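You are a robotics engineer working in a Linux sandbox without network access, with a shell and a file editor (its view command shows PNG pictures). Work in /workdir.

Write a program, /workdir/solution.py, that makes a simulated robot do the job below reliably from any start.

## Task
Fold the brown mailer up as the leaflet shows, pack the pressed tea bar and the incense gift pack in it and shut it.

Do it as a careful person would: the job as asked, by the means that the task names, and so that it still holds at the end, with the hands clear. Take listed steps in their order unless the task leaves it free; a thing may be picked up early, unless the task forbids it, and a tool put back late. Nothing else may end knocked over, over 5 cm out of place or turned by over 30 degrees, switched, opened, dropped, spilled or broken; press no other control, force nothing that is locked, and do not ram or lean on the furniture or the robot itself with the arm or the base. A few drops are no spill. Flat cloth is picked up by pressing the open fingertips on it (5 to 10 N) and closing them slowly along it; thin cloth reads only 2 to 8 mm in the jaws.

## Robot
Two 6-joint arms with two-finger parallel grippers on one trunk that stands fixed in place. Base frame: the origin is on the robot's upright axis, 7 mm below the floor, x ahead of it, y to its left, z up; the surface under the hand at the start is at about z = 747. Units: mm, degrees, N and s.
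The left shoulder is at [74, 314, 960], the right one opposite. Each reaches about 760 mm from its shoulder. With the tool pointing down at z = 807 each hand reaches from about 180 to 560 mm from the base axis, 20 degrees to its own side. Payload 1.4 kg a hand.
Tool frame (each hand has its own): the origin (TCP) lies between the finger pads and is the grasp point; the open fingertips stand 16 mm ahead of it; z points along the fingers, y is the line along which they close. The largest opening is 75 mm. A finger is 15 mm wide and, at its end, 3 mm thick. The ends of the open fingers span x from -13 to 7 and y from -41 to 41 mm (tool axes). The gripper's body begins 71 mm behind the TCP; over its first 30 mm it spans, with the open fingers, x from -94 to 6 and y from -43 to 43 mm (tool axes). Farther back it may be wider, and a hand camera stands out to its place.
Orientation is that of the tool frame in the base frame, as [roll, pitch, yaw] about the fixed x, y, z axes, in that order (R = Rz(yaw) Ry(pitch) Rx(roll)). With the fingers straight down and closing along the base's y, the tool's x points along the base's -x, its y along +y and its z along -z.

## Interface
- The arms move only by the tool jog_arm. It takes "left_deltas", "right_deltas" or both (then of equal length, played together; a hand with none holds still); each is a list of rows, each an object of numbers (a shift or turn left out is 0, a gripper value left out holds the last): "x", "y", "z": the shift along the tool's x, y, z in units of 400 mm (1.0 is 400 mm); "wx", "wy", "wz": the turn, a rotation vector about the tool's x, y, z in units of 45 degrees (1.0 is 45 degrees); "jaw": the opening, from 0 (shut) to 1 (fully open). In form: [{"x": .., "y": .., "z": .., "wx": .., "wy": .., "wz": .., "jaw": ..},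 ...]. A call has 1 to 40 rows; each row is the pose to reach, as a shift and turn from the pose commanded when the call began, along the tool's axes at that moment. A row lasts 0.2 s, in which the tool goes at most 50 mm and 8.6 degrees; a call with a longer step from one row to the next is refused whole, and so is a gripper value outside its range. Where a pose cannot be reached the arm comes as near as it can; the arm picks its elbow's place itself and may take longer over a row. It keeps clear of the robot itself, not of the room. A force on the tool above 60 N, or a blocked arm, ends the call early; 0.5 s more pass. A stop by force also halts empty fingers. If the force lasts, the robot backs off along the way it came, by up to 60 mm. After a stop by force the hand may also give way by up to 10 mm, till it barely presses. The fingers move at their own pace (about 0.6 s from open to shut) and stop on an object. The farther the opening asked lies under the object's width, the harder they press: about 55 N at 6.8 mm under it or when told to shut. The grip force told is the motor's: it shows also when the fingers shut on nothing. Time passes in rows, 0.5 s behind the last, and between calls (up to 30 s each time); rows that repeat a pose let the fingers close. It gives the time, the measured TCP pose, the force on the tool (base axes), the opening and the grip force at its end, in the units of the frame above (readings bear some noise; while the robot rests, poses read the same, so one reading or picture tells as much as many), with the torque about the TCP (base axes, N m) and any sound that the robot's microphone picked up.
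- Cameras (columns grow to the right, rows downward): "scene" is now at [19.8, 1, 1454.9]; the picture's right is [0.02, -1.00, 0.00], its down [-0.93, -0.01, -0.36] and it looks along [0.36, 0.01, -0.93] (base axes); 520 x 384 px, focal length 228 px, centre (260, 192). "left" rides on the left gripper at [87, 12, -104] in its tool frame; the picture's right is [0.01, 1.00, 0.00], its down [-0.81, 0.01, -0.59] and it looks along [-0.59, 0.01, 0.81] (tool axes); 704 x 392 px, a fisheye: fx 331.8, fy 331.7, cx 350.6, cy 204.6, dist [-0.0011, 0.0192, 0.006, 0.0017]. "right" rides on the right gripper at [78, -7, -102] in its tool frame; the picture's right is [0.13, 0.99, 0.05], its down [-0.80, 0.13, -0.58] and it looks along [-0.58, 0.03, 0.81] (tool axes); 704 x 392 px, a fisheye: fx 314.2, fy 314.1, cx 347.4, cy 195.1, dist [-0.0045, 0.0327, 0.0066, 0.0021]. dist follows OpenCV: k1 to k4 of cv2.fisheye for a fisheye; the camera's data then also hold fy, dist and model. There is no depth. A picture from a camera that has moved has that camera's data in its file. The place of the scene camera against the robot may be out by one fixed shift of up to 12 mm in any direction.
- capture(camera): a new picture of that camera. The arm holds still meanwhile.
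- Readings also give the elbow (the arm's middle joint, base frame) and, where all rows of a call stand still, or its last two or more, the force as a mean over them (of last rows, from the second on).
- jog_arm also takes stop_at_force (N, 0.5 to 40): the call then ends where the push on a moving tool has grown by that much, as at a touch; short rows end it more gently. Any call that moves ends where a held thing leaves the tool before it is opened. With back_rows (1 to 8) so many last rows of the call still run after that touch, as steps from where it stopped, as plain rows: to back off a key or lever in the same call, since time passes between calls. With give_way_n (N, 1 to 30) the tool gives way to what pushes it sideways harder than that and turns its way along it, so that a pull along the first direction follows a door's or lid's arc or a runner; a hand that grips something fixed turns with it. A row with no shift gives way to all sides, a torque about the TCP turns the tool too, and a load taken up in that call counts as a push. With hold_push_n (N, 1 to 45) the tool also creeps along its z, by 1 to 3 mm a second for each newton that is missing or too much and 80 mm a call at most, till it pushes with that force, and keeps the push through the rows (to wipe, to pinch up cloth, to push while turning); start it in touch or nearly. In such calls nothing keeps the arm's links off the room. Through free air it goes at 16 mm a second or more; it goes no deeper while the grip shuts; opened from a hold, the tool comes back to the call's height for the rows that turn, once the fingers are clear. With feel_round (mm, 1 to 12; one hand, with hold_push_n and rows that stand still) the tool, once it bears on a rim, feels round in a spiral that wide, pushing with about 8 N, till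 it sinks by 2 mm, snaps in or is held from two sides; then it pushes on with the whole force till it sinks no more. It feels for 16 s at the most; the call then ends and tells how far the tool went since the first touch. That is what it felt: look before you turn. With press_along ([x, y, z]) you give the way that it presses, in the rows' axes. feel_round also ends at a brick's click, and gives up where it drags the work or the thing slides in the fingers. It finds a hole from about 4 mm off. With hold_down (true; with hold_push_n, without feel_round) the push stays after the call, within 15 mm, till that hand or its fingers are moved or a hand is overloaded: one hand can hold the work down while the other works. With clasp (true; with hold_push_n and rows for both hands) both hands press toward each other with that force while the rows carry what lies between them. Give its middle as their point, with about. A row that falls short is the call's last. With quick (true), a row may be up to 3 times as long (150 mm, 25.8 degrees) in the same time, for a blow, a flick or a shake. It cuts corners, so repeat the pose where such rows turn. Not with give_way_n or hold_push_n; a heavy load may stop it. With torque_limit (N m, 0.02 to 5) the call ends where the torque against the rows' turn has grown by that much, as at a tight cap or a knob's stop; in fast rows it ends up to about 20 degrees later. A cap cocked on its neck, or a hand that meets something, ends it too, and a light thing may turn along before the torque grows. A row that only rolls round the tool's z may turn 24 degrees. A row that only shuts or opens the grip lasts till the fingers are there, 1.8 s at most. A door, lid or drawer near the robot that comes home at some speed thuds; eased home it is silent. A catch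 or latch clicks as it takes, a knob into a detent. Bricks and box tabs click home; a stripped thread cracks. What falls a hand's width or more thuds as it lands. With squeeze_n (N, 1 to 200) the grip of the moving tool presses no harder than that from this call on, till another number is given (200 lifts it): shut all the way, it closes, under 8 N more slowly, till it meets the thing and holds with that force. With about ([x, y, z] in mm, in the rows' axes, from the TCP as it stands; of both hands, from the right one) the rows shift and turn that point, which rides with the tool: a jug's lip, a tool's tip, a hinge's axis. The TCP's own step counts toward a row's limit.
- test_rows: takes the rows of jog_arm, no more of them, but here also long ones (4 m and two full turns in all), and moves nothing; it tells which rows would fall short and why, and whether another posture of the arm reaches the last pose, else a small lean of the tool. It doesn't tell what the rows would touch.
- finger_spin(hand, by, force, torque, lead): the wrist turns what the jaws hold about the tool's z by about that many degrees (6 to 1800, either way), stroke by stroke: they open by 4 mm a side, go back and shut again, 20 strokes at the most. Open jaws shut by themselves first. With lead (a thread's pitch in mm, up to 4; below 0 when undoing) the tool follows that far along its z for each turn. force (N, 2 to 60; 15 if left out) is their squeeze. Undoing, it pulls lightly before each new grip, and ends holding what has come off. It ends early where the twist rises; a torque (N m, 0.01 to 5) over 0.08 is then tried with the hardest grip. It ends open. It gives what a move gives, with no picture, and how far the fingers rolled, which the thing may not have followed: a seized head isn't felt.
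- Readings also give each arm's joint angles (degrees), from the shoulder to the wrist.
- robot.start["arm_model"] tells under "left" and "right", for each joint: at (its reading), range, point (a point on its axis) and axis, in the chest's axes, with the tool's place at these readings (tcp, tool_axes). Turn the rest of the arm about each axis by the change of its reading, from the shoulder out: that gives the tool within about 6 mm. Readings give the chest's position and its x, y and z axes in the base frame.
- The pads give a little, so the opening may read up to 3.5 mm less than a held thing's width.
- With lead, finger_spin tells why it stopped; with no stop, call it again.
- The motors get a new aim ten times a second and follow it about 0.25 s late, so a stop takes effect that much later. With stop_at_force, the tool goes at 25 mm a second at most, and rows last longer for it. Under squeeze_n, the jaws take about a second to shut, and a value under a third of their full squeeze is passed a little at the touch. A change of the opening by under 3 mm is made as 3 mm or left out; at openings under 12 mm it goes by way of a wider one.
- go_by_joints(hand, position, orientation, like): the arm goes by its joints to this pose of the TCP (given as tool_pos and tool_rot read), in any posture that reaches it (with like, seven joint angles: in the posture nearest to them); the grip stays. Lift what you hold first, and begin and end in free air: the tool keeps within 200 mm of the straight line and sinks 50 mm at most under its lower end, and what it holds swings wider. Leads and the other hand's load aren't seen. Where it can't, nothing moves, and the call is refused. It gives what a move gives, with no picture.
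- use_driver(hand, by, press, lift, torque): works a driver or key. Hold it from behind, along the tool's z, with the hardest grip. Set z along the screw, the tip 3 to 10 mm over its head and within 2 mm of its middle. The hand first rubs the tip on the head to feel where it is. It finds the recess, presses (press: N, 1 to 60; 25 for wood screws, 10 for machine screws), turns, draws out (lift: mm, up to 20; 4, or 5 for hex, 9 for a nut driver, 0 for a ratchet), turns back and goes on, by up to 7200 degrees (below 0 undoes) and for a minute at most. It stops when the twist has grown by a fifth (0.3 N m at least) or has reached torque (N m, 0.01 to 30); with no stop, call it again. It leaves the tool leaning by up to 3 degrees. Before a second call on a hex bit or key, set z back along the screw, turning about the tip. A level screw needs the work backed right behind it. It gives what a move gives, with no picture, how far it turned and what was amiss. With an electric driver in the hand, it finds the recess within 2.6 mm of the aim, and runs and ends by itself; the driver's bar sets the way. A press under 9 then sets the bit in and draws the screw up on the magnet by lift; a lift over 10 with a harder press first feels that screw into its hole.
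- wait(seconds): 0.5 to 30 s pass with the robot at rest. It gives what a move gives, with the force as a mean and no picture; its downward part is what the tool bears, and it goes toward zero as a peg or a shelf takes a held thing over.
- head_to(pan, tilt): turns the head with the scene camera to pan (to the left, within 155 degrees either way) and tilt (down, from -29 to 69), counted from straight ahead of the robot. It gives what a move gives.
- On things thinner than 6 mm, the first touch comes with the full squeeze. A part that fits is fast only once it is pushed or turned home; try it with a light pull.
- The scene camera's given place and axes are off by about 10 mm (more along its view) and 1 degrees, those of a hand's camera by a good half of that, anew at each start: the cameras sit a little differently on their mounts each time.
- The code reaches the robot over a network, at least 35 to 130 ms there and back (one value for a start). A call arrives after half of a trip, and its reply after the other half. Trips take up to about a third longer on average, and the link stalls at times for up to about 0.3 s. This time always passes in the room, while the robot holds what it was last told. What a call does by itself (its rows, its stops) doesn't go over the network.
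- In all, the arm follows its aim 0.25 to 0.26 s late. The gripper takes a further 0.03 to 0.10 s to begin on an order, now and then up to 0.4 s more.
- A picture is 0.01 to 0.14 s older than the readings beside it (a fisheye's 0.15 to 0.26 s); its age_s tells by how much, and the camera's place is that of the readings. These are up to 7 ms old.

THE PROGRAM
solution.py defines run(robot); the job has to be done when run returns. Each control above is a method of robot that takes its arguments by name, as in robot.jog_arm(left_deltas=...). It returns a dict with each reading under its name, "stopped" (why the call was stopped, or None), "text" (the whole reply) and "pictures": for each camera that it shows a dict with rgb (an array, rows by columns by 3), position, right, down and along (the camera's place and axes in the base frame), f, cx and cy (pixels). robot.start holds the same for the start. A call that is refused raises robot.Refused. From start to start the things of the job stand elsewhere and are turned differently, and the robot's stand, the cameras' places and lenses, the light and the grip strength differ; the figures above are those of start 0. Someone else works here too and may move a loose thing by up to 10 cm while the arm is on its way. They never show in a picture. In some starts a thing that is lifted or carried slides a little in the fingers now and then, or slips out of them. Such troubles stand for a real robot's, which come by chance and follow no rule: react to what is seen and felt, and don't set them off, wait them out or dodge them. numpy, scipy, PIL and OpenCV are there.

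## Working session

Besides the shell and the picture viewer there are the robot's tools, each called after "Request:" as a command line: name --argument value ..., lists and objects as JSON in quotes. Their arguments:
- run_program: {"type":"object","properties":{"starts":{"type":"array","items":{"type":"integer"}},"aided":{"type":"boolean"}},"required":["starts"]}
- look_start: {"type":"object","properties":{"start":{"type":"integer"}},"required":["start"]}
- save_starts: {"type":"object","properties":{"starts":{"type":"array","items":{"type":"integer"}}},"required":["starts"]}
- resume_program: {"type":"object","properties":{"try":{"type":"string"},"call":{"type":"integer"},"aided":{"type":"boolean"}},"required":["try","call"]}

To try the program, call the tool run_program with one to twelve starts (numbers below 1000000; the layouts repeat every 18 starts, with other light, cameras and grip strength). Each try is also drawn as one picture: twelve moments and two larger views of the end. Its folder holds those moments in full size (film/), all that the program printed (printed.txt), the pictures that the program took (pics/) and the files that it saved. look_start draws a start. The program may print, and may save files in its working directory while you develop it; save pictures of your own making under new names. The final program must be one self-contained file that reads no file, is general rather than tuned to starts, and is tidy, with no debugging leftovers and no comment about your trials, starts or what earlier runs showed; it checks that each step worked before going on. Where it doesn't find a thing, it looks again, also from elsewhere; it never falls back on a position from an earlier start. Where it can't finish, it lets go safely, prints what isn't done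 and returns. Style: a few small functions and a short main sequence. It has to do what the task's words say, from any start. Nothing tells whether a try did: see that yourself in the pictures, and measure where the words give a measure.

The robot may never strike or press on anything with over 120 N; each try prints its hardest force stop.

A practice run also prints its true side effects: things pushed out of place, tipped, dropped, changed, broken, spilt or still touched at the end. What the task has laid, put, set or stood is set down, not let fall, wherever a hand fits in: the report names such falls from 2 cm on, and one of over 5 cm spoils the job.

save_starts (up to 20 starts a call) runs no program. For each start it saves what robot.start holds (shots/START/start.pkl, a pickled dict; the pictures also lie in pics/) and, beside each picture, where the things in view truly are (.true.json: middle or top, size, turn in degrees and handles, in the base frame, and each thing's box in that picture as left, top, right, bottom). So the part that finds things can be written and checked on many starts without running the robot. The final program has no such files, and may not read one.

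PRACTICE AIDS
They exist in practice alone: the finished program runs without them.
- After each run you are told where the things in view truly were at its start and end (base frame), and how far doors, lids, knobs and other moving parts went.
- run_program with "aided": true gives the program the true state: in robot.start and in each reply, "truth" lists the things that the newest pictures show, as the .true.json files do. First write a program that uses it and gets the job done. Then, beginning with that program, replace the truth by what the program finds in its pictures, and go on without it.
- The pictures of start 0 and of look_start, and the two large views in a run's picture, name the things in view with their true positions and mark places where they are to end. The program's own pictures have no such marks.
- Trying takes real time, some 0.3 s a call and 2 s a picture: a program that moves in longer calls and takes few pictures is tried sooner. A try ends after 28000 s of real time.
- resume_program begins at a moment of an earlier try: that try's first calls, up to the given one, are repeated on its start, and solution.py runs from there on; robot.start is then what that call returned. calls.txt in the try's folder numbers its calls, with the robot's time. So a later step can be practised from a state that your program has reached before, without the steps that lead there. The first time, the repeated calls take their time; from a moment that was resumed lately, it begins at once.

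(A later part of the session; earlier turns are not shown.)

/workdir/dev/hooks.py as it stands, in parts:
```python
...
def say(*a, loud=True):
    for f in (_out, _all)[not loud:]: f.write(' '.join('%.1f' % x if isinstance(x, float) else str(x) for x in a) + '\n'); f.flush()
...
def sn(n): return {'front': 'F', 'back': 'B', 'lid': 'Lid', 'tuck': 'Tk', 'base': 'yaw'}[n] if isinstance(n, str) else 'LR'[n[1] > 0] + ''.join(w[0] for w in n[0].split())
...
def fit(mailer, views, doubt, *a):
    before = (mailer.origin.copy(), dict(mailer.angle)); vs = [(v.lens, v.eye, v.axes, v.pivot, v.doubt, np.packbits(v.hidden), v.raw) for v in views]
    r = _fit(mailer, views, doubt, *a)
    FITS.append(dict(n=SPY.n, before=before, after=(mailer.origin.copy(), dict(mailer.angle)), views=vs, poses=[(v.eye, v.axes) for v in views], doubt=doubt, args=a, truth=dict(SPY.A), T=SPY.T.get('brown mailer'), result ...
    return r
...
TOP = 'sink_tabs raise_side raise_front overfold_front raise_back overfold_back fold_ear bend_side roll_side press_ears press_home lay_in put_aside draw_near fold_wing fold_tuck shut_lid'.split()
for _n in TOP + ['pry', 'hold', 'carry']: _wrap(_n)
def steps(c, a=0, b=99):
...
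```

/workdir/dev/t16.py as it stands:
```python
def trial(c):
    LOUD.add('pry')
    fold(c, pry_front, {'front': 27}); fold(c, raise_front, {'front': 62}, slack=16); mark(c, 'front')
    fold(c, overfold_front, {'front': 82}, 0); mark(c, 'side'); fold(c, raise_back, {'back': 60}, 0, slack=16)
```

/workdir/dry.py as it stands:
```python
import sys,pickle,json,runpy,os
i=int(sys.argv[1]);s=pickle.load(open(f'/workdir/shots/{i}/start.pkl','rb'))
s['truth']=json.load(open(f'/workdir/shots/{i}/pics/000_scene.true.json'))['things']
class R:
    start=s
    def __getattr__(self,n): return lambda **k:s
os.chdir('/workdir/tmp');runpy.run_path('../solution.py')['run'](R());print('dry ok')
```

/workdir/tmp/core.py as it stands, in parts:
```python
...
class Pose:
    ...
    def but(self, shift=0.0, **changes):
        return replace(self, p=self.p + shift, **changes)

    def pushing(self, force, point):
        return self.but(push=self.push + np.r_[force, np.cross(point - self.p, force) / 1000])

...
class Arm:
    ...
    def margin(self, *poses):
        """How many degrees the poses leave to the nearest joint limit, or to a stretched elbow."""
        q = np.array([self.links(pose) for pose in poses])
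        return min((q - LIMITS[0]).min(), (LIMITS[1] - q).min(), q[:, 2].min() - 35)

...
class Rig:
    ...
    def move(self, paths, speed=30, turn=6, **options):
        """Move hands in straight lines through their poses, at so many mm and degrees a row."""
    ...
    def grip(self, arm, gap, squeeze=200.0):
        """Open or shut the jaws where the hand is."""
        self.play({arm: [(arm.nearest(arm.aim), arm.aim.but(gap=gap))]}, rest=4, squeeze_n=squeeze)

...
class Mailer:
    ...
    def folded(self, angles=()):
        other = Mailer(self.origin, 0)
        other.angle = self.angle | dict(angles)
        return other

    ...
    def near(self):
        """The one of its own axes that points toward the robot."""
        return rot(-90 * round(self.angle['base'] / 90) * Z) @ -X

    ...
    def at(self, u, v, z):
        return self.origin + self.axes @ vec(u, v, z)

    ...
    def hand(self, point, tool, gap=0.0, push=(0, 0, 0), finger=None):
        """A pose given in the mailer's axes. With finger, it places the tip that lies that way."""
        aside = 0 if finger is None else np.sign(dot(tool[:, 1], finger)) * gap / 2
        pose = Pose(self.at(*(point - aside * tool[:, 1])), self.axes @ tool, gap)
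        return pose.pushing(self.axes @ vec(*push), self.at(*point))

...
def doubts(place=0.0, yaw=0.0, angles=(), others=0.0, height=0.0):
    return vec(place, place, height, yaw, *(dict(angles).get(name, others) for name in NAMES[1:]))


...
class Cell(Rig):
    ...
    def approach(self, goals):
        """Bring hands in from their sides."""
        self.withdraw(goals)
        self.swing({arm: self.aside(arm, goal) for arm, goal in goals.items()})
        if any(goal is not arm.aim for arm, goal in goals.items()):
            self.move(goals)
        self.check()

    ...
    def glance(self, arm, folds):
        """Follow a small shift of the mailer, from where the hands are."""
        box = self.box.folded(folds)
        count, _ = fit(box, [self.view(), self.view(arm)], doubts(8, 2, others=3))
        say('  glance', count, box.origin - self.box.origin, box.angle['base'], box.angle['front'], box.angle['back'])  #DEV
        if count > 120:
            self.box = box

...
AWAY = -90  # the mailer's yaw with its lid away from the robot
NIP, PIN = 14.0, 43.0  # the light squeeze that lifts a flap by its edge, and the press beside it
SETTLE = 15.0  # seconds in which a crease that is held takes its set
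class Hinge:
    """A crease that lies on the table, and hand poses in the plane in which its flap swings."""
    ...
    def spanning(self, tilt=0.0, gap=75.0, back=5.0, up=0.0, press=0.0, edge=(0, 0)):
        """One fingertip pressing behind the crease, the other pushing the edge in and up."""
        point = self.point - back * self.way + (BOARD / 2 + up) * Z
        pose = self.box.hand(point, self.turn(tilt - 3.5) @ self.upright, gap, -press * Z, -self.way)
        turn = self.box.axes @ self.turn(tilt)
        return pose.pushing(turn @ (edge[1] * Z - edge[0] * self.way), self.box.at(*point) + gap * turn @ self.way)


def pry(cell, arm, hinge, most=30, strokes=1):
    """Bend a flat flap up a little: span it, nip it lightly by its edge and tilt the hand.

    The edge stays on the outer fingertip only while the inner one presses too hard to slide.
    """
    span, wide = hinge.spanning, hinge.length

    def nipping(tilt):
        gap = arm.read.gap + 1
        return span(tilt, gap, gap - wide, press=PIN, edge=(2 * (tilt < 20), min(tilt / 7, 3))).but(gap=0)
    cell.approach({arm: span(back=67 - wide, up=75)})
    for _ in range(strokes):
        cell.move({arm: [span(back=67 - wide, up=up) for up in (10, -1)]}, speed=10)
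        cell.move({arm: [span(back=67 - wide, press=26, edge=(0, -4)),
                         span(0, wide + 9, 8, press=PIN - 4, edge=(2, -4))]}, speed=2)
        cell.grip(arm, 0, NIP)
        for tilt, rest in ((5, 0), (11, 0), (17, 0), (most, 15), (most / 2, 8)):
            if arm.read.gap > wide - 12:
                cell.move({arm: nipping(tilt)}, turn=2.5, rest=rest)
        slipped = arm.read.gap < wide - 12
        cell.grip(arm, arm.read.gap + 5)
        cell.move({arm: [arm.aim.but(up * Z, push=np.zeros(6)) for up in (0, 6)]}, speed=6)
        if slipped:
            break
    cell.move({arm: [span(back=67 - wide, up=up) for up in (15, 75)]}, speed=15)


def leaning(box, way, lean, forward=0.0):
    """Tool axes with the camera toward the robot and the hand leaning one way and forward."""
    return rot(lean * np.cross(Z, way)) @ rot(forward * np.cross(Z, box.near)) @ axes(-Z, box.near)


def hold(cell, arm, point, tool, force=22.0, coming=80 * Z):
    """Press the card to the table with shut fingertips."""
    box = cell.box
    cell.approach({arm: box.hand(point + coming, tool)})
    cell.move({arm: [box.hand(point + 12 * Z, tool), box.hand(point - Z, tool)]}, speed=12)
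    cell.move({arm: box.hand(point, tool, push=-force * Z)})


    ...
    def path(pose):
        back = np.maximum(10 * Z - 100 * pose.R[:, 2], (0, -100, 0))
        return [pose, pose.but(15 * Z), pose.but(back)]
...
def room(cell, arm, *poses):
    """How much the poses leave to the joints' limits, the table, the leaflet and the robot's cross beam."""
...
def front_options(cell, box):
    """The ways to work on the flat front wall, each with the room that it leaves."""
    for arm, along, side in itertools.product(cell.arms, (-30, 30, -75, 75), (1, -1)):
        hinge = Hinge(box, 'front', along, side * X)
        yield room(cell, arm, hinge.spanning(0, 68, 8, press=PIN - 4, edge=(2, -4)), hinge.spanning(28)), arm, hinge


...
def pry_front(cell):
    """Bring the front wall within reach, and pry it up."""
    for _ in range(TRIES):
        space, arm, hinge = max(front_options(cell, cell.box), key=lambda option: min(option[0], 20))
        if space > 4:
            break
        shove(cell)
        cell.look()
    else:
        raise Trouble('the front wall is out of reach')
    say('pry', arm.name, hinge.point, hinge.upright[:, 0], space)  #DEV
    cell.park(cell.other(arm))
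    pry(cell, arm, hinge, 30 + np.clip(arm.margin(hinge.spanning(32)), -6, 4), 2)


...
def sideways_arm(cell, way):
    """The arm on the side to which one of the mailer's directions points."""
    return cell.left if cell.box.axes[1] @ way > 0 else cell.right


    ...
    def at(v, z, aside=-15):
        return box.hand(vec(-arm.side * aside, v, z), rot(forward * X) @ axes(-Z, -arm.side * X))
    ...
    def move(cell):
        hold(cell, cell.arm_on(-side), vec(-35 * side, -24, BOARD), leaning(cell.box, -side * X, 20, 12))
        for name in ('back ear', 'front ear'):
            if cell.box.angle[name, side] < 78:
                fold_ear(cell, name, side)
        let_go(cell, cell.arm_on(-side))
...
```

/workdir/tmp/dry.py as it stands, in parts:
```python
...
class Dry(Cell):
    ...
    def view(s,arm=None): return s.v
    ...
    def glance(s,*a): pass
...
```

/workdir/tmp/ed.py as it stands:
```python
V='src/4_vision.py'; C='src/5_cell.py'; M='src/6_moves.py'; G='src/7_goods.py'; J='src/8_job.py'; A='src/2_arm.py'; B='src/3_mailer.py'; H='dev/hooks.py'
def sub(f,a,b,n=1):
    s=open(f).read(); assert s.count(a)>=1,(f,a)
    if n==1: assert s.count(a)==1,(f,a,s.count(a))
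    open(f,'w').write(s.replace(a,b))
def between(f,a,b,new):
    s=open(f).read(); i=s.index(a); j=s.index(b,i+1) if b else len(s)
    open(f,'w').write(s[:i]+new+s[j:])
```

```bash
cd /workdir && ./oo 064
```

```text
Mon Jan 4 23:20:30 UTC 2027
#### /workdir/runs/064_start15
shove right [190. -51. 0.] [0. 1. 0.] 95 -26.2
 look 85 p1 (831, [0, 0, 0]) [335.2 -26.5] -74 err [-8.8 -0.5] 0.1 |
shove right [190. -51. 0.] [0. 1. 0.] 95 -10.6
 look 94 p5 (769, [0, 0, 0]) [368.6 -17.8] -54 err [-9.4 -0.8] 0.6 |
pry right [75. -54. 1.5] [-1. 0. 0.] 16.0
> pry right 2 @96 97 r[148.1 -138.8 77.4] F[1 0 0] g75.1/0 |
98 r[75.5 -85.8 75.4] F[0 -3 0] g75.1/0 |
100 r[74.8 -84.4 2.1] F[2 -1 9] g75.1/0 |
101 r[75.8 -96.1 -8.5] F[0 -1 39] g67.9/0 | M(375, -19, 749, -55, 0)
102 r[71.8 -91.9 -7.2] F[0 -1 38] g63.8/13 | M(375, -20, 749, -55, 0)
103 r[70.4 -93.5 -4.3] F[0 -3 37] g63.5/12 | F=5
104 r[71. -92.4 -0.5] F[-1 -3 37] g63.2/11 | F=12
105 r[71.5 -93.6 4.1] F[-1 -3 38] g62.9/9 | F=17
106 r[75.2 -67.1 -0.6] F[-1 1 34] g0.0/0 | F=1 M(373, -22, 749, -55, 0)
107 r[75.3 -69.3 0.5] F[-1 0 35] g4.6/0 |
108 r[70.7 -90.9 32.9] F[0 0 -1] g6.1/0 | M(366, -26, 749, -56, 0)
109 r[76.2 -85.8 77.3] F[-1 -1 -1] g74.8/0 |
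 look 114 p9 (740, [0, 0, 0]) [357. -26.8] -55 err [-9. -0.8] 0.7 |
pry left [30. -54. 1.5] [-1. 0. 0.] 10.0
> pry left 2 @116 117 l[-195. 71. 79.1] F[0 0 1] g75.1/0 |
118 l[31.6 -80.6 76.5] F[-5 0 -1] g75.1/0 |
120 l[30.8 -83. 3.4] F[0 1 7] g74.8/0 |
121 l[25.2 -86.6 -12. ] F[1 -2 38] g69.3/4 | M(364, -27, 749, -56, 0)
122 l[19.7 -84.3 -10.9] F[2 -3 36] g68.1/11 |
123 l[19.7 -84.8 -9.1] F[4 -4 37] g67.9/10 | F=5
124 l[19.4 -84.5 -5.2] F[-1 -3 36] g67.0/13 | F=12
125 l[19. -83.8 -2.9] F[0 -5 36] g66.7/11 | F=18
126 l[20.8 -57.7 -6.8] F[2 1 33] g0.0/13 | F=8 M(366, -27, 749, -56, 0)
127 l[20.9 -59.8 -5.2] F[1 0 34] g4.6/0 | M(366, -26, 749, -56, 0)
128 l[24.5 -79.2 26.2] F[-1 0 -1] g6.1/0 | M(357, -29, 749, -56, 0)
129 l[29.8 -83.5 77.1] F[-1 0 0] g74.8/0 |
 look 134 p13 (735, [0, 0, 0]) [348.3 -29.2] -56 err [-8.7 -0.2] -0.1 | F=8
shove right [190. -51. 0.] [0. 1. 0.] 35 -1.3
 look 143 p17 (756, [0, 0, 0]) [359.8 -20.2] -51 err [-9.2 -0.2] 0.0 |
pry right [75. -54. 1.5] [-1. 0. 0.] 13.2
> pry right 2 @145 146 r[145.2 -142.5 77.6] F[1 1 0] g75.1/0 |
147 r[75.4 -83.9 74.3] F[0 -2 0] g75.1/0 |
149 r[75.1 -85.4 1.9] F[1 0 9] g75.1/0 |
150 r[75.2 -95.6 -8. ] F[0 -1 37] g67.9/1 | M(367, -21, 749, -51, 0)
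151 r[71.6 -90.5 -7.2] F[0 -1 38] g62.6/12 | M(367, -22, 749, -51, 0)
152 r[70.2 -91.7 -4.5] F[0 -1 37] g62.6/12 | F=13
153 r[70.9 -90.8 -1.1] F[0 -3 38] g62.1/10 | F=19
154 r[71.5 -92.3 3.8] F[-1 -3 38] g60.6/10 | F=26
155 r[72.2 -93.5 16.6] F[-1 -4 39] g55.1/13 | F=42
156 r[72.5 -94.8 3.1] F[-1 -1 37] g55.1/14 | F=25
157 r[72.3 -97.6 3.9] F[0 -1 34] g59.2/0 | F=16
158 r[69.6 -92. 18.5] F[0 2 -2] g60.0/0 | M(367, -21, 749, -51, 0)
159 r[75.1 -83.6 2.2] F[0 -1 6] g75.1/0 |
160 r[75.1 -95.9 -8.1] F[0 -1 38] g67.0/0 | M(367, -22, 749, -51, 0)
161 r[71.7 -89.8 -7.1] F[-2 1 37] g57.1/10 | F=24 M(366, -23, 749, -51, 0)
162 r[72. -86.9 -5.5] F[0 1 38] g47.6/7 | F=41
163 r[73.8 -76.3 -4.6] F[-1 -1 35] g27.8/3 | F=68
164 r[74.5 -79.5 -4.1] F[-1 0 37] g32.8/1 | F=63
165 r[71.9 -82.7 13.1] F[0 0 0] g33.1/3 | F=58 B=2 M(360, -25, 752, -51, 3)
166 r[75.2 -84.6 77.4] F[0 1 -1] g75.1/0 | F=32 B=0 M(368, -21, 749, -49, 0)
 look 171 p21 (749, [0, 0, 0]) [359.1 -21.2] -49 err [-8.9 -0.2] 0.1 | F=32
> raise_front @171 push right 75.0 -1 8 9 hold 20.0 [0.5 -0.5 -0.7] [-0.9 -0.1 -0.5] 5.7 gap 20
 look 190 p26 (788, [0, 0, 0]) [365.6 -17.3] -44 err [-10.4 -0.3] 0.1 | F=47
carry right [-25, -1] 9
 look 204 p30 (756, [0, 0, 0]) [371.9 -18.9] -0 err [-9.1 -0.9] -0.0 | F=50
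> overfold_front @204  look 224 p35 (734, [0, 0, 0]) [372.2 -19. ] 0 err [-8.8 -1. ] 0.1 Rt=-4 | F=81
> raise_back @225 > pry left 28 @225 226 l[-25.3 242.5 74.8] F[2 1 1] g75.1/0 |
228 l[-25.6 239.6 1.7] F[0 -1 6] g74.8/0 |
229 l[-31.2 246.6 -6.8] F[1 0 32] g64.7/11 | M(380, -16, 749, 0, 0)
230 l[-36.4 243.9 -5.7] F[0 0 35] g64.4/10 |
231 l[-37.1 243.4 -3.8] F[2 0 37] g64.4/10 | Tk=6
232 l[-37.3 243.5 -0.3] F[1 3 36] g63.2/11 | Tk=12
233 l[-37.2 238.3 1.8] F[0 -3 35] g47.3/0 | Tk=1 M(381, -14, 749, 0, 0)
234 l[-34. 223.9 -1.9] F[0 -3 33] g0.0/2 | M(382, -7, 749, 0, 0)
235 l[-33.8 227.5 -0.8] F[0 -3 33] g5.2/0 |
236 l[-32.7 248.9 22.5] F[0 1 -1] g6.1/0 | M(382, 0, 749, -1, 0)
237 l[-26.3 240.4 74.9] F[-1 -1 -1] g74.8/0 |
 MISSING 240 1040 pic 39
 look 254 p41 (756, [0, 0, 0]) [372. -2.3] -1 err [-9. -1.3] 0.5 | F=65
carry right [-25, -1] 3
 look 267 p45 (722, [0, 0, 0]) [370.4 -46.3] -0 err [-8.6 -0.3] -0.1 Ro=4 Rt=-4 | F=81
> raise_back @267 > pry left 28 @267 268 l[-25.7 241.2 74.7] F[0 0 0] g75.1/0 |
270 l[-26.2 240.6 1.7] F[0 0 5] g74.8/0 |
271 l[-31.6 246.3 -7.1] F[1 -1 34] g64.7/12 | M(379, -43, 749, 0, 0)
272 l[-36.5 244.1 -6. ] F[2 0 34] g64.4/10 |
273 l[-37.6 243.2 -4.2] F[1 1 38] g64.4/9 | Tk=6
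274 l[-37.3 243.7 -0.3] F[1 2 37] g63.2/11 | Tk=14
275 l[-37.4 243.9 3.6] F[-1 4 36] g62.6/9 | Tk=20
276 l[-35.2 250.4 10.8] F[0 3 35] g49.6/16 | Tk=30
277 l[-36.4 250. 1.7] F[1 0 34] g49.6/16 | Tk=15
278 l[-37.1 252.5 1.5] F[1 0 32] g53.9/0 | Tk=11
279 l[-31.7 248.7 15.9] F[0 0 -1] g54.8/0 | M(379, -44, 749, 0, 0)
280 l[-24.3 241.9 75.9] F[1 0 0] g74.5/0 |
 look 297 p51 (516, [0, 1301, 0]) [370.2 -51.1] -1 err [-8.8 -0.1] 0.3 Tk=-7 Ro=4 Rt=-4 | F=76 B=58 Tk=14
END 297 | true F=76 B=58 Tk=14
```

```bash
cd /workdir && python3 - <<'EOF'
import sys; sys.path.insert(0,'tmp')
from ed import *
between(M,'def pry(','def leaning(','''def nip_and_tilt(cell, arm, hinge, most):
    """Bend a flat flap up a little: span it, nip it lightly by its edge and tilt the hand.

    The edge stays on the outer fingertip only while the inner one presses too hard to slide.
    """
    span, wide, back = hinge.spanning, hinge.length, 8
    cell.move({arm: [span(back=67 - wide, up=up) for up in (12, -1)]}, speed=10)
    cell.move({arm: [span(back=67 - wide, press=26, edge=(0, -4)), hinge.nipping()]}, speed=2)
    cell.grip(arm, 0, NIP)
    for tilt, rest in ((8, 0), (15, 5), (most, 30), (most / 2, 0)):
        if arm.read.gap > wide - 12:
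            back = arm.read.gap + 1 - wide
            pose = span(tilt, wide + back, back, press=PIN, edge=(2.5, min(tilt / 7, 3)))
            cell.move({arm: pose.but(gap=0)}, turn=1.2, rest=rest)
    cell.move({arm: span(most / 2, wide + back + 6, back, press=20)}, speed=5, squeeze_n=200)
    cell.move({arm: [span(most / 2, wide + back + 6, back, up) for up in (0, 6)]}, speed=6)
    cell.move({arm: [span(back=67 - wide, up=up) for up in (15, 75)]}, speed=15, rest=1)


def pry(cell, arm, panel, along, camera, enough):
    """Pry a flap up in strokes; each finds a better hold on the edge than the last, and goes farther."""
    cell.approach({arm: Hinge(cell.box, panel, along, camera).spanning(back=10, up=75)})
    for _ in range(6):
        hinge, before = Hinge(cell.box, panel, along, camera), max(cell.box.angle[panel], 0)
        if before > enough or room(cell, arm, hinge.nipping()) < -2:
            break
        most = min(18 + 2 * before, 30 + np.clip(arm.margin(hinge.spanning(32)), -6, 2))
        nip_and_tilt(cell, arm, hinge, most)
        cell.glance(arm, {panel: before + most / 3})


''')
sub(M,'''        return pose.pushing(turn @ (edge[1] * Z - edge[0] * self.way), self.box.at(*point) + gap * turn @ self.way)
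''','''        return pose.pushing(turn @ (edge[1] * Z - edge[0] * self.way), self.box.at(*point) + gap * turn @ self.way)

    def nipping(self):
        return self.spanning(0, self.length + 10, 8, press=PIN - 4, edge=(2, -4))
''')
sub(M,"hinge.spanning(0, 68, 8, press=PIN - 4, edge=(2, -4)), hinge.spanning(28))","hinge.nipping(), hinge.spanning(28))")
sub(M,"14.0, 43.0","15.0, 47.0")
sub(M,"    pry(cell, arm, hinge, 30 + np.clip(arm.margin(hinge.spanning(32)), -6, 4), 2)","    pry(cell, arm, 'front', hinge.point[0], hinge.upright[:, 0], 18)")
sub(M,'''    box = cell.box
    hinge = Hinge(box, 'back', 25 * box.near[0])
    arm = sideways_arm(cell, hinge.way)
    pry(cell, arm, Hinge(box, 'tuck', 25 * box.near[0]), 28)
''','''    arm, along = sideways_arm(cell, Y), 25 * cell.box.near[0]
    pry(cell, arm, 'tuck', along, None, 7 - 4 * cell.box.angle['back'])
    box, hinge = cell.box, Hinge(cell.box, 'back', along)
''')
sub(C,'''        box = self.box.folded(folds)
        count, _ = fit(box, [self.view(), self.view(arm)], doubts(8, 2, others=3))
        say('  glance', count, box.origin - self.box.origin, box.angle['base'], box.angle['front'], box.angle['back'])  #DEV
''','''        box = self.box.folded(folds)
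        count, _ = fit(box, [self.view(), self.view(arm)], doubts(8, 2, dict.fromkeys(folds, 6), 3))
        say('  glance', count, box.origin - self.box.origin, box.angle['base'], *[(sn(n), round(box.angle[n]), round(SPY.A.get(n, -99))) for n in folds])  #DEV
''')
EOF
grep -n "glance" src/*.py dry.py tmp/dry.py | head; sed -i "s/LOUD.add('pry')/LOUD.add('nip_and_tilt')/" dev/t16.py; sed -i "s/TOP + \['pry', 'hold', 'carry'\]/TOP + ['pry', 'nip_and_tilt', 'hold', 'carry']/" dev/hooks.py; cat oo; cat dd; cat tmp/dry.py
```

```text
src/5_cell.py:116:    def glance(self, arm, folds):
src/5_cell.py:120:        say('  glance', count, box.origin - self.box.origin, box.angle['base'], *[(sn(n), round(box.angle[n]), round(SPY.A.get(n, -99))) for n in folds])  #DEV
src/6_moves.py:76:        cell.glance(arm, {panel: before + most / 3})
src/8_job.py:81:    cell.glance(arm, {'front': 87, 'back': 84})
tmp/dry.py:50:    def glance(s,*a): pass
#!/bin/bash
./o $1 ${2:-300} | grep -v "^good\|   gap \|^aside\|MARK\|closer\|^pick\|fold_ear\|^==" | python3 -c "
import sys,re
for l in sys.stdin:
    if '| true' in l and 'err' in l:
        a,b=l.split('| true'); a=re.sub(r'[RL][fb]e=-?\d+ ','',a); l=a+'|'+b
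    l=re.sub(r' +',' ',l).replace('[ ','[').replace('pics ','p')
    print(l[:200].rstrip(),end=' ' if l.startswith('>') else '\n')
"
#!/bin/bash
(OMP_NUM_THREADS=1 python3 tmp/dry.py "${1:-range(9)}" > tmp/d1.txt 2>&1 & OMP_NUM_THREADS=1 python3 tmp/dry.py "${2:-range(9,18)}" > tmp/d2.txt 2>&1; wait); cat tmp/d1.txt tmp/d2.txt | grep -v "places\|pry \|push " | cut -c1-200
import sys; sys.path[:0]=['dev','tmp']
from geo import *
from m3 import start_view
import core,inspect
from scipy.spatial import cKDTree
VERB=len(sys.argv)>2
core.say=(lambda *a:print('   ',*a)) if VERB else (lambda *a:print('   ',*a) if a[0] in('places','MISHAP','shove','pry','push') else None); core.snap=core.mark=lambda *a:None
FEET=[((577,241),(640,-175)),((619,200),(626,-210)),((685,112),(735,-305)),((650,95),(608,-322)),((626,402),(668,-14)),((598,385),(735,0)),((634,-49),(463,-433)),((640,262),(689,-154)),((633,228),(598,-185)),((685,-80),(647,-514)),((692,252),(755,-157)),((703,157),(843,-220)),((622,101),(675,-350)),((710,182),(762,-238)),((647,-77),(619,-500)),((605,402),(622,-35)),((797,105),(818,-315)),((696,175),(745,-245))]
def tent(k,z):
    a,b=[vec(*p,z) for p in FEET[k]]; n=np.cross(unit(a-b),Z)
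    return ConvexHull(vec(a,b,a+193*n,b+193*n,a+96*n+265*Z,b+96*n+265*Z)).equations
def pts(parts):
    return np.vstack([(p[:,None]*s+p[None]*(1-s)).reshape(-1,3) for p in parts for s in (0,.25,.5)])
def armpts(a,pose):
    return np.vstack([np.linspace(p[:27],p[27:54],6).reshape(-1,3) for p in arm_parts(a,pose)[1:]])
class Rob:
    class Refused(Exception): pass
class Dry(Cell):
    def __init__(s,k):
        T=truth(k); m=T['brown mailer']; z=m['foot_top_z'][0]; s.robot=Rob; s.clicks=0
        s.left,s.right=s.arms=(L,R); s.box=Mailer((*m['centre'][:2],z),m['yaw']); s.log={}; s.untouched=False
        for a in s.arms: a.aim=a.read=s.rest_pose(a)
        v=start_view(pickle.load(open(f'shots/{k}/start.pkl','rb'))); v.doubt=vec(10,10,14,1,1,1); fit(s.box,[v],doubts(),(45,30,20,12,6,4,3)); s.v=v
        s.tent=tent(k,z); s.k=k
        s.goods={n:Good(vec(*T[n]['centre'][:2],z),rot(T[n]['yaw']*Z)@X,*T[n]['size'][:2]) for n in (TEA,INCENSE)}
    def view(s,arm=None): return s.v
    def put(s,name,key,val):
        d=s.log.setdefault(name,{}); d[key]=min(d.get(key,(999,'')),(val,s.info))
    def play(s,tracks,**k):
        names=[f.function for f in inspect.stack(0)]
        name='/'.join(n for n in names[::-1] if n not in("follow","play",'move','swing','approach','grip','<module>','<lambda>','fold','job') and not n.startswith(('fold_front_','close_sides','fold_ears','fold_wings','pack','make_room')))
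        for row in zip(*tracks.values()):
            P={a:a.aim for a in s.arms}
            for a,(q,aim) in zip(tracks,row):
                a.aim=aim; a.read=aim.but(gap=aim.gap or (45 if any(n in names for n in('pick','set_down','lay_in','put_aside')) else 58 if 'pry' in names else 9)); P[a]=a.nominal(q).but(gap=a.read.gap)
                s.info=f'{a.name[0]}{P[a].p.round().astype(int)} f{norm(aim.push[:3]):.0f} {names[1]}'
                s.put(name,'margin',min((q-LIMITS[0]).min(),(LIMITS[1]-q).min(),q[2]-30))
                o=a.order(q,np.zeros(6),aim); H=pts(hand_parts(o)); s.put(name,'beam',norm(np.maximum(np.maximum(vec(0,-420,830)-H,H-vec(178,420,890)),0)).min())
                qq=a.solve(o); s.put(name,'cmd',min((qq-LIMITS[0]).min(),(LIMITS[1]-qq).min()))
                H=np.r_[pts(hand_parts(P[a])),armpts(a,P[a])]
                s.put(name,'leaflet',(H@s.tent[:,:3].T+s.tent[:,3]).max(1).min()); s.put(name,'wall',600-abs(H[:,1]).max())
                if not any(n in names for n in('pick','set_down','lay_in','put_aside')):
                    for g in s.goods.values():
                        l=(H-g.middle)@np.c_[g.way,np.cross(Z,g.way),Z]; s.put(name,'good',(abs(l)-(g.length/2,g.width/2,17)).max(1).min())
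            if norm(P[L].p-P[R].p)<330:
                A,B=[np.r_[pts(hand_parts(P[a])),armpts(a,P[a])] for a in s.arms]; s.put(name,'arms',cKDTree(A).query(B,distance_upper_bound=60)[0].min())
    def wait(s,t): s.clicks+=1
    def follow(s,stages,limit=0,**k):
        for st in stages: s.move(st,**k)
    def glance(s,*a): pass
    def check(s): pass
    def back_off(s): raise Trouble('mishap')
    def find_blank(s): raise StopIteration
    def look(s,expected=()):
        Cell.look(s,expected); s.untouched=False
core.estimate=lambda views,m,e,t:m.folded(e)
core.find_good=lambda v,n,z:c.goods[n]
_sd=core.set_down
def set_down(cell,arm,name,path):
    _sd(cell,arm,name,path); cell.goods[name]=replace(cell.goods[name],middle=vec(*path[-1].p[:2],cell.box.origin[2]),way=unit(path[-1].R[:,0]*(1,1,0)))
core.set_down=set_down
_sh=core.shove
def shove(cell):
    _sh(cell); cell.box.origin[0]+=25*np.sign(380-cell.box.at(0,-80,0)[0])
core.shove=shove
_w=core.way_to
def way_to(*a):
    r=_w(*a)
    if inspect.stack(0)[1].function=='carry':
      for b in r:
        H=b.outline(); c.put('blank','leaflet',(H@c.tent[:,:3].T+c.tent[:,3]).max(1).min())
    return r
core.way_to=way_to
LIM=dict(margin=0,cmd=.2,beam=1,leaflet=20,wall=-120,good=10,arms=12)
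def job(k):
    global c
    c=Dry(k); print('LAYOUT',k)
    try: c.survey(FIRST_LOOKS+MORE_LOOKS)
    except StopIteration: pass
    c.survey=c.find_blank=c.note=lambda *a:None; Rob.head_to=lambda **k:None
    T0=Table(c.v,c.box); G=np.dstack([GROUND,np.full(GROUND.shape[:2],c.box.origin[2]+1)]); T0.to_edge=T0.to_edge+200*(k in(8,16)); T0.to_leaflet=distance_to((G@c.tent[:,:3].T+c.tent[:,3]).max(2)<0); core.Table=lambda *a:T0
    try:
        for n,f in STEPS[:STOP]: f(c)
    except Trouble as e: print('  TROUBLE',n,e)
    for n,d in c.log.items():
        bad=' '.join(f'{k}:{v:.0f}({i})' for k,(v,i) in d.items() if v<LIM[k])
        if bad: print('  ',n,bad)
import os
STOP=int(os.environ.get('STOP',99))
for k in eval(sys.argv[1]): job(k)
```

```bash
cd /workdir && python3 - <<'EOF'
import sys; sys.path.insert(0,'tmp')
from ed import *
sub(M,'''    pry(cell, arm, 'tuck', along, None, 7 - 4 * cell.box.angle['back'])
''','''    if cell.box.angle['back'] < 10:
        pry(cell, arm, 'tuck', along, None, 7)
''')
sub('tmp/dry.py',"def glance(s,*a): pass","def glance(s,arm,folds): s.box=s.box.folded(folds)")
EOF
./mk t16 056_start15 room
```

```text
resume 056_start15 75
```

Request:
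resume_program --try "056_start15" --call 75 --aided true

```text
start 15: the program ran to its end; ended at 589 s after 184 calls; force stops 0; side effects: none; picture: runs/065_start15/film.png
truly, at the start (base frame, mm): brown mailer middle [311.0, -31.0, 749.0], turned -88.0 degrees; pressed tea bar middle [225.0, 351.0, 756.0], turned -180.0 degrees; brown mailer inside top [315.0, -31.0, 750.0], turned -88.0 degrees; incense gift pack middle [577.0, -173.0, 756.0], turned 33.0 degrees; brown mailer left inner wall middle [303.0, 162.0, 749.0], turned to 0.0 degrees (shut 90.0, open 0.0); brown mailer left wall top middle [304.0, 130.0, 749.0], turned to 0.0 degrees (shut 90.0, open 0.0); brown mailer left outer wall middle [306.0, 97.0, 749.0], turned to -0.0 degrees (shut 90.0, open 0.0); brown mailer left back ear middle [388.0, 91.0, 749.0], turned to 0.0 degrees (shut 90.0, open 0.0); brown mailer left front ear middle [224.0, 84.0, 749.0], turned to -0.0 degrees (shut 90.0, open 0.0); brown mailer left lid wing middle [472.0, 84.0, 749.0], turned to 0.0 degrees (shut 90.0, open 0.0); brown mailer right inner wall middle [318.0, -224.0, 749.0], turned to 0.0 degrees (shut 90.0, open 0.0); brown mailer back wall middle [394.0, -28.0, 749.0], turned to -0.0 degrees (shut 90.0, open 0.0); brown mailer lid middle [476.0, -24.0, 749.0], turned to -0.0 degrees (shut 90.0, open 0.0); brown mailer right wall top middle [317.0, -192.0, 749.0], turned to 0.0 degrees (shut 90.0, open 0.0); brown mailer front wall middle [228.0, -34.0, 749.0], turned to 0.0 degrees (shut 90.0, open 0.0); brown mailer right outer wall middle [316.0, -159.0, 749.0], turned to -0.0 degrees (shut 90.0, open 0.0)
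truly, at the end (base frame, mm): brown mailer middle [384.0, -23.0, 749.0], turned 0.0 degrees; pressed tea bar middle [225.0, 351.0, 756.0], turned -180.0 degrees; brown mailer inside top [384.0, -19.0, 750.0], turned 0.0 degrees; incense gift pack middle [397.0, -410.0, 756.0], turned 0.0 degrees; brown mailer tuck flap middle [385.0, 123.0, 913.0], turned to 22.1 degrees (shut 90.0, open 0.0); brown mailer lid middle [385.0, 91.0, 843.0], turned to 0.6 degrees (shut 90.0, open 0.0); brown mailer right lid wing middle [493.0, 90.0, 844.0], turned to 0.1 degrees (shut 90.0, open 0.0); brown mailer left lid wing middle [276.0, 91.0, 844.0], turned to 0.4 degrees (shut 90.0, open 0.0); brown mailer front wall middle [384.0, -83.0, 778.0], turned to 77.5 degrees (shut 90.0, open 0.0); brown mailer right front ear middle [503.0, -84.0, 776.0], turned to -1.2 degrees (shut 90.0, open 0.0); brown mailer left front ear middle [265.0, -83.0, 776.0], turned to -1.2 degrees (shut 90.0, open 0.0); brown mailer back wall middle [385.0, 47.0, 774.0], turned to 57.4 degrees (shut 90.0, open 0.0); brown mailer right back ear middle [503.0, 46.0, 773.0], turned to 0.1 degrees (shut 90.0, open 0.0); brown mailer left back ear middle [266.0, 47.0, 773.0], turned to 0.1 degrees (shut 90.0, open 0.0); brown mailer right outer wall middle [512.0, -24.0, 749.0], turned to 0.1 degrees (shut 90.0, open 0.0); leaflet middle [712.0, 218.0, 880.0], turned -77.0 degrees
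truly, parts that move: brown mailer left inner wall turns from 90 (shut) to 0 (open) degrees: 0 at the start, 0 to 0 on the way, -0 at the end; brown mailer left wall top turns from 90 (shut) to 0 (open) degrees: 0 at the start, 0 to 0 on the way, 0 at the end; brown mailer left outer wall turns from 90 (shut) to 0 (open) degrees: -0 at the start, -0 to 0.1 on the way, 0.1 at the end; brown mailer left back ear turns from 90 (shut) to 0 (open) degrees: 0 at the start, 0 to 0.1 on the way, 0.1 at the end; brown mailer left front ear turns from 90 (shut) to 0 (open) degrees: -0 at the start, -2.3 to -0 on the way, -1.2 at the end; brown mailer left lid wing turns from 90 (shut) to 0 (open) degrees: 0 at the start, 0 to 0.4 on the way, 0.4 at the end; brown mailer right inner wall turns from 90 (shut) to 0 (open) degrees: 0 at the start, 0 to 0 on the way, 0 at the end; brown mailer back wall turns from 90 (shut) to 0 (open) degrees: -0 at the start, -0 to 105.9 on the way, 57.4 at the end
```

```bash
cd /workdir && ./oo 065 | grep -v "g7[45]" | cut -c1-130
```

```text
Mon Jan 4 23:30:52 UTC 2027
#### /workdir/runs/065_start15
shove right [190. -51. 0.] [0. 1. 0.] 95 -31.6
 look 85 p1 (832, [0, 0, 0]) [336.7 -23.4] -73 err [-9.3 -0.4] 0.1 |
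shove right [190. -51. 0.] [0. 1. 0.] 95 -11.9
 look 94 p5 (765, [0, 0, 0]) [368.3 -13.2] -53 err [-9.7 -0.2] 0.6 |
pry left [30. -54. 1.5] [-1. 0. 0.] 11.6
101 l[23.9 -86.4 -13.1] F[0 -1 40] g69.0/4 | M(376, -13, 749, -54, 0)
102 l[18.3 -83.9 -11.9] F[2 -3 40] g67.9/12 |
103 l[18.4 -84. -8.5] F[2 -4 41] g67.6/10 | F=7
104 l[18. -83. -4.8] F[0 -5 43] g67.0/14 | F=14
105 l[17.9 -82.4 -2.4] F[3 -7 41] g66.7/12 | F=18 M(377, -13, 749, -54, 0)
106 l[18.5 -81.2 -6.6] F[5 -3 40] g67.0/13 | F=9
107 l[23.5 -85.1 4.4] F[-1 -1 18] g73.7/0 | F=6 M(377, -12, 749, -54, 0)
108 l[30. -81.5 18.9] F[-3 0 -1] g73.9/0 |
109 l[31.6 -84.3 77.4] F[-3 0 -1] g73.9/0 |
 glance 204 [0.3 -0.8 0. ] -53.5 ('F', 8, 6)
> nip_and_tilt left @111 112 l[30.3 -84.5 3.4] F[3 1 6] g73.9/0 |
113 l[24.2 -88.2 -13.3] F[1 -2 41] g68.7/1 | M(376, -12, 749, -54, 0)
114 l[18.5 -84.7 -11.9] F[1 -3 40] g64.1/12 | M(376, -13, 749, -54, 0)
115 l[18. -84.9 -8.6] F[-1 -4 41] g63.8/11 | F=13
116 l[18.1 -84.2 -5. ] F[4 -6 41] g62.9/14 | F=20
117 l[18.1 -80.6 3. ] F[-1 -8 42] g56.5/9 | F=32 M(381, -9, 749, -54, 0)
118 l[18. -80.5 3. ] F[-1 -8 42] g56.5/9 |
119 l[18. -80.4 -4.4] F[4 -3 40] g55.7/12 | F=17 M(381, -9, 749, -55, 0)
120 l[23.8 -85.9 7.4] F[1 -1 17] g63.5/0 | F=13 M(382, -8, 749, -54, 0)
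121 l[26.2 -84.3 18.2] F[-2 1 0] g63.8/0 | M(381, -8, 749, -54, 0)
 glance 207 [3.5 3.6 0. ] -54.4 ('F', 15, 13)
126 l[25.7 -87.8 -12.9] F[6 -2 42] g69.6/5 | M(379, -9, 749, -55, 0)
127 l[20.2 -84.5 -11.9] F[5 -3 42] g65.0/12 | M(379, -10, 749, -55, 0)
128 l[19.7 -84.2 -7.9] F[2 -2 38] g64.4/10 | F=20
129 l[19.1 -83.4 -4.8] F[-1 -5 40] g63.5/12 | F=28 M(379, -9, 749, -55, 0)
130 l[19.1 -81.9 3.4] F[0 -8 42] g55.7/10 | F=42 M(382, -7, 749, -55, 0)
131 l[19.1 -81.9 3.3] F[1 -8 41] g55.7/9 |
132 l[18.9 -81.9 -4. ] F[4 -3 40] g54.8/11 | F=27 M(383, -7, 749, -55, 0)
133 l[24.9 -86.3 7.4] F[2 1 18] g62.6/0 | F=20
134 l[31. -85.2 21.7] F[-5 -1 1] g62.9/0 |
 glance 204 [2.1 2.1 0. ] -55.1 ('F', 22, 20)
 look 142 p15 (745, [0, 0, 0]) [373.7 -7.1] -55 err [-9.3 -0.1] -0.1 | F=20
> raise_front @142 push right 75.0 -1 8 9 hold -20.0 [0.5 0. -0.9] [0. -1. 0.] 8.0 gap 25
 look 161 p20 (784, [0, 0, 0]) [382.2 0.1] -41 err [-10.8 -1.9] 0.1 Ro=6 Rt=-4 Ri=-4 | F=41
> raise_front @161 push right 30.0 -1 8 9 hold -60.0 [0.4 -0.4 -0.9] [-0.9 -0.1 -0.4] 8.0 gap 22
 look 180 p25 (796, [0, 0, 0]) [404.7 22.1] -25 err [-9.3 -0.9] -0.6 | F=45
carry right [-25, -1] 8
 look 194 p29 (780, [0, 0, 0]) [375.8 -20. ] 0 err [-8.2 -1. ] 0.0 | F=48
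> overfold_front @194  look 214 p34 (742, [0, 0, 0]) [375.6 -19.7] 0 err [-8.4 -0.7] 0.0 | F=81
219 l[-32. 245.5 -7.4] F[1 0 36] g65.5/12 | M(384, -16, 749, 0, 0)
220 l[-37.7 242.7 -6.1] F[2 2 36] g65.5/11 |
221 l[-38.4 243.8 -2.2] F[1 2 39] g64.4/13 | Tk=10
222 l[-38.3 243.7 2.2] F[0 3 39] g63.8/10 | Tk=18
223 l[-38.4 244.1 4.2] F[0 4 38] g62.3/10 | Tk=21
224 l[-37.5 244.8 -1.3] F[1 -1 39] g62.6/11 | Tk=11
225 l[-32.7 247.6 5.5] F[2 -1 17] g68.7/0 | Tk=9 M(383, -17, 749, 0, 0)
226 l[-25.8 242.9 11.7] F[-1 0 -2] g68.7/0 | M(383, -19, 749, 0, 0)
 glance 397 [-1.5 -0. 0. ] 0.1 ('Tk', 7, 9)
231 l[-30.7 245.8 -7.8] F[3 0 37] g65.5/13 | M(383, -16, 749, 0, 0)
232 l[-36.3 242.6 -6.6] F[3 0 37] g65.5/12 |
233 l[-37.3 243.1 -2.4] F[1 2 39] g64.1/12 | Tk=19
234 l[-37. 243.4 1.7] F[0 2 40] g62.6/11 | Tk=27
235 l[-34.6 249. 12.5] F[0 5 39] g49.3/12 | Tk=42
236 l[-34.6 249. 12.5] F[-1 5 39] g49.3/12 |
237 l[-36.8 250. 1.8] F[2 0 37] g49.3/11 | Tk=26
238 l[-31.5 253.4 8.8] F[2 -2 18] g56.0/0 | Tk=20
239 l[-27.6 249.1 14.8] F[-1 1 -1] g56.3/0 | M(383, -17, 749, 0, 0)
 glance 376 [-0.3 1.9 0. ] 0.1 ('Tk', 19, 20)
 look 259 p44 (538, [0, 1307, 0]) [375.2 -23.1] -0 err [-8.8 -0.1] -0.2 | F=78 B=57 Tk=22
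END 259 | true F=78 B=57 Tk=22
```

```bash
cd /workdir; cp -r src tmp/src_ctx8; sed -i "s/58 if 'pry' in names/64 if 'pry' in names/" tmp/dry.py; ./mk full; STOP=3 ./dd 2>&1 | grep -v "survey\|look\|park" | cut -c1-170 | head -70
```

```text
LAYOUT 0
    shove right [190. -51.   0.] [0. 1. 0.] 65 -18.093028434418493
    shove right [190. -51.   0.] [0. 1. 0.] 35 -18.834538894025666
   blank leaflet:-2(r[ 406 -217  897] f0 swing)
LAYOUT 1
   blank leaflet:-2(r[ 411 -299  891] f0 swing)
LAYOUT 2
LAYOUT 3
    shove left [-190.  -51.    0.] [-0.  1.  0.] 95 -1.865512013022351
    shove left [-190.  -51.    0.] [-0.  1.  0.] 35 -0.5105646968325508
   blank leaflet:-2(r[ 357 -414  891] f0 swing)
   carry margin:-3(r[337 104 815] f0 move)
LAYOUT 4
LAYOUT 5
LAYOUT 6
   blank leaflet:20(r[ 405 -325  892] f0 swing)
   raise_back leaflet:17(r[ 347 -232  746] f0 move)
LAYOUT 7
    shove right [190. -51.   0.] [0. 1. 0.] 65 -4.713151702173868
   blank leaflet:14(r[ 412 -314  884] f0 swing)
LAYOUT 8
LAYOUT 9
LAYOUT 10
LAYOUT 11
LAYOUT 12
LAYOUT 13
   blank leaflet:2(r[ 450 -222  892] f0 swing)
LAYOUT 14
   carry margin:-2(l[ 337 -101  818] f0 move)
LAYOUT 15
    shove left [-190.  -51.    0.] [-0.  1.  0.] 95 -12.004225895123456
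    shove left [-190.  -51.    0.] [-0.  1.  0.] 95 -9.788419502009136
    shove left [-190.  -51.    0.] [-0.  1.  0.] 65 -11.684587514590525
   blank leaflet:-2(r[ 416 -310  897] f0 swing)
LAYOUT 16
LAYOUT 17
```

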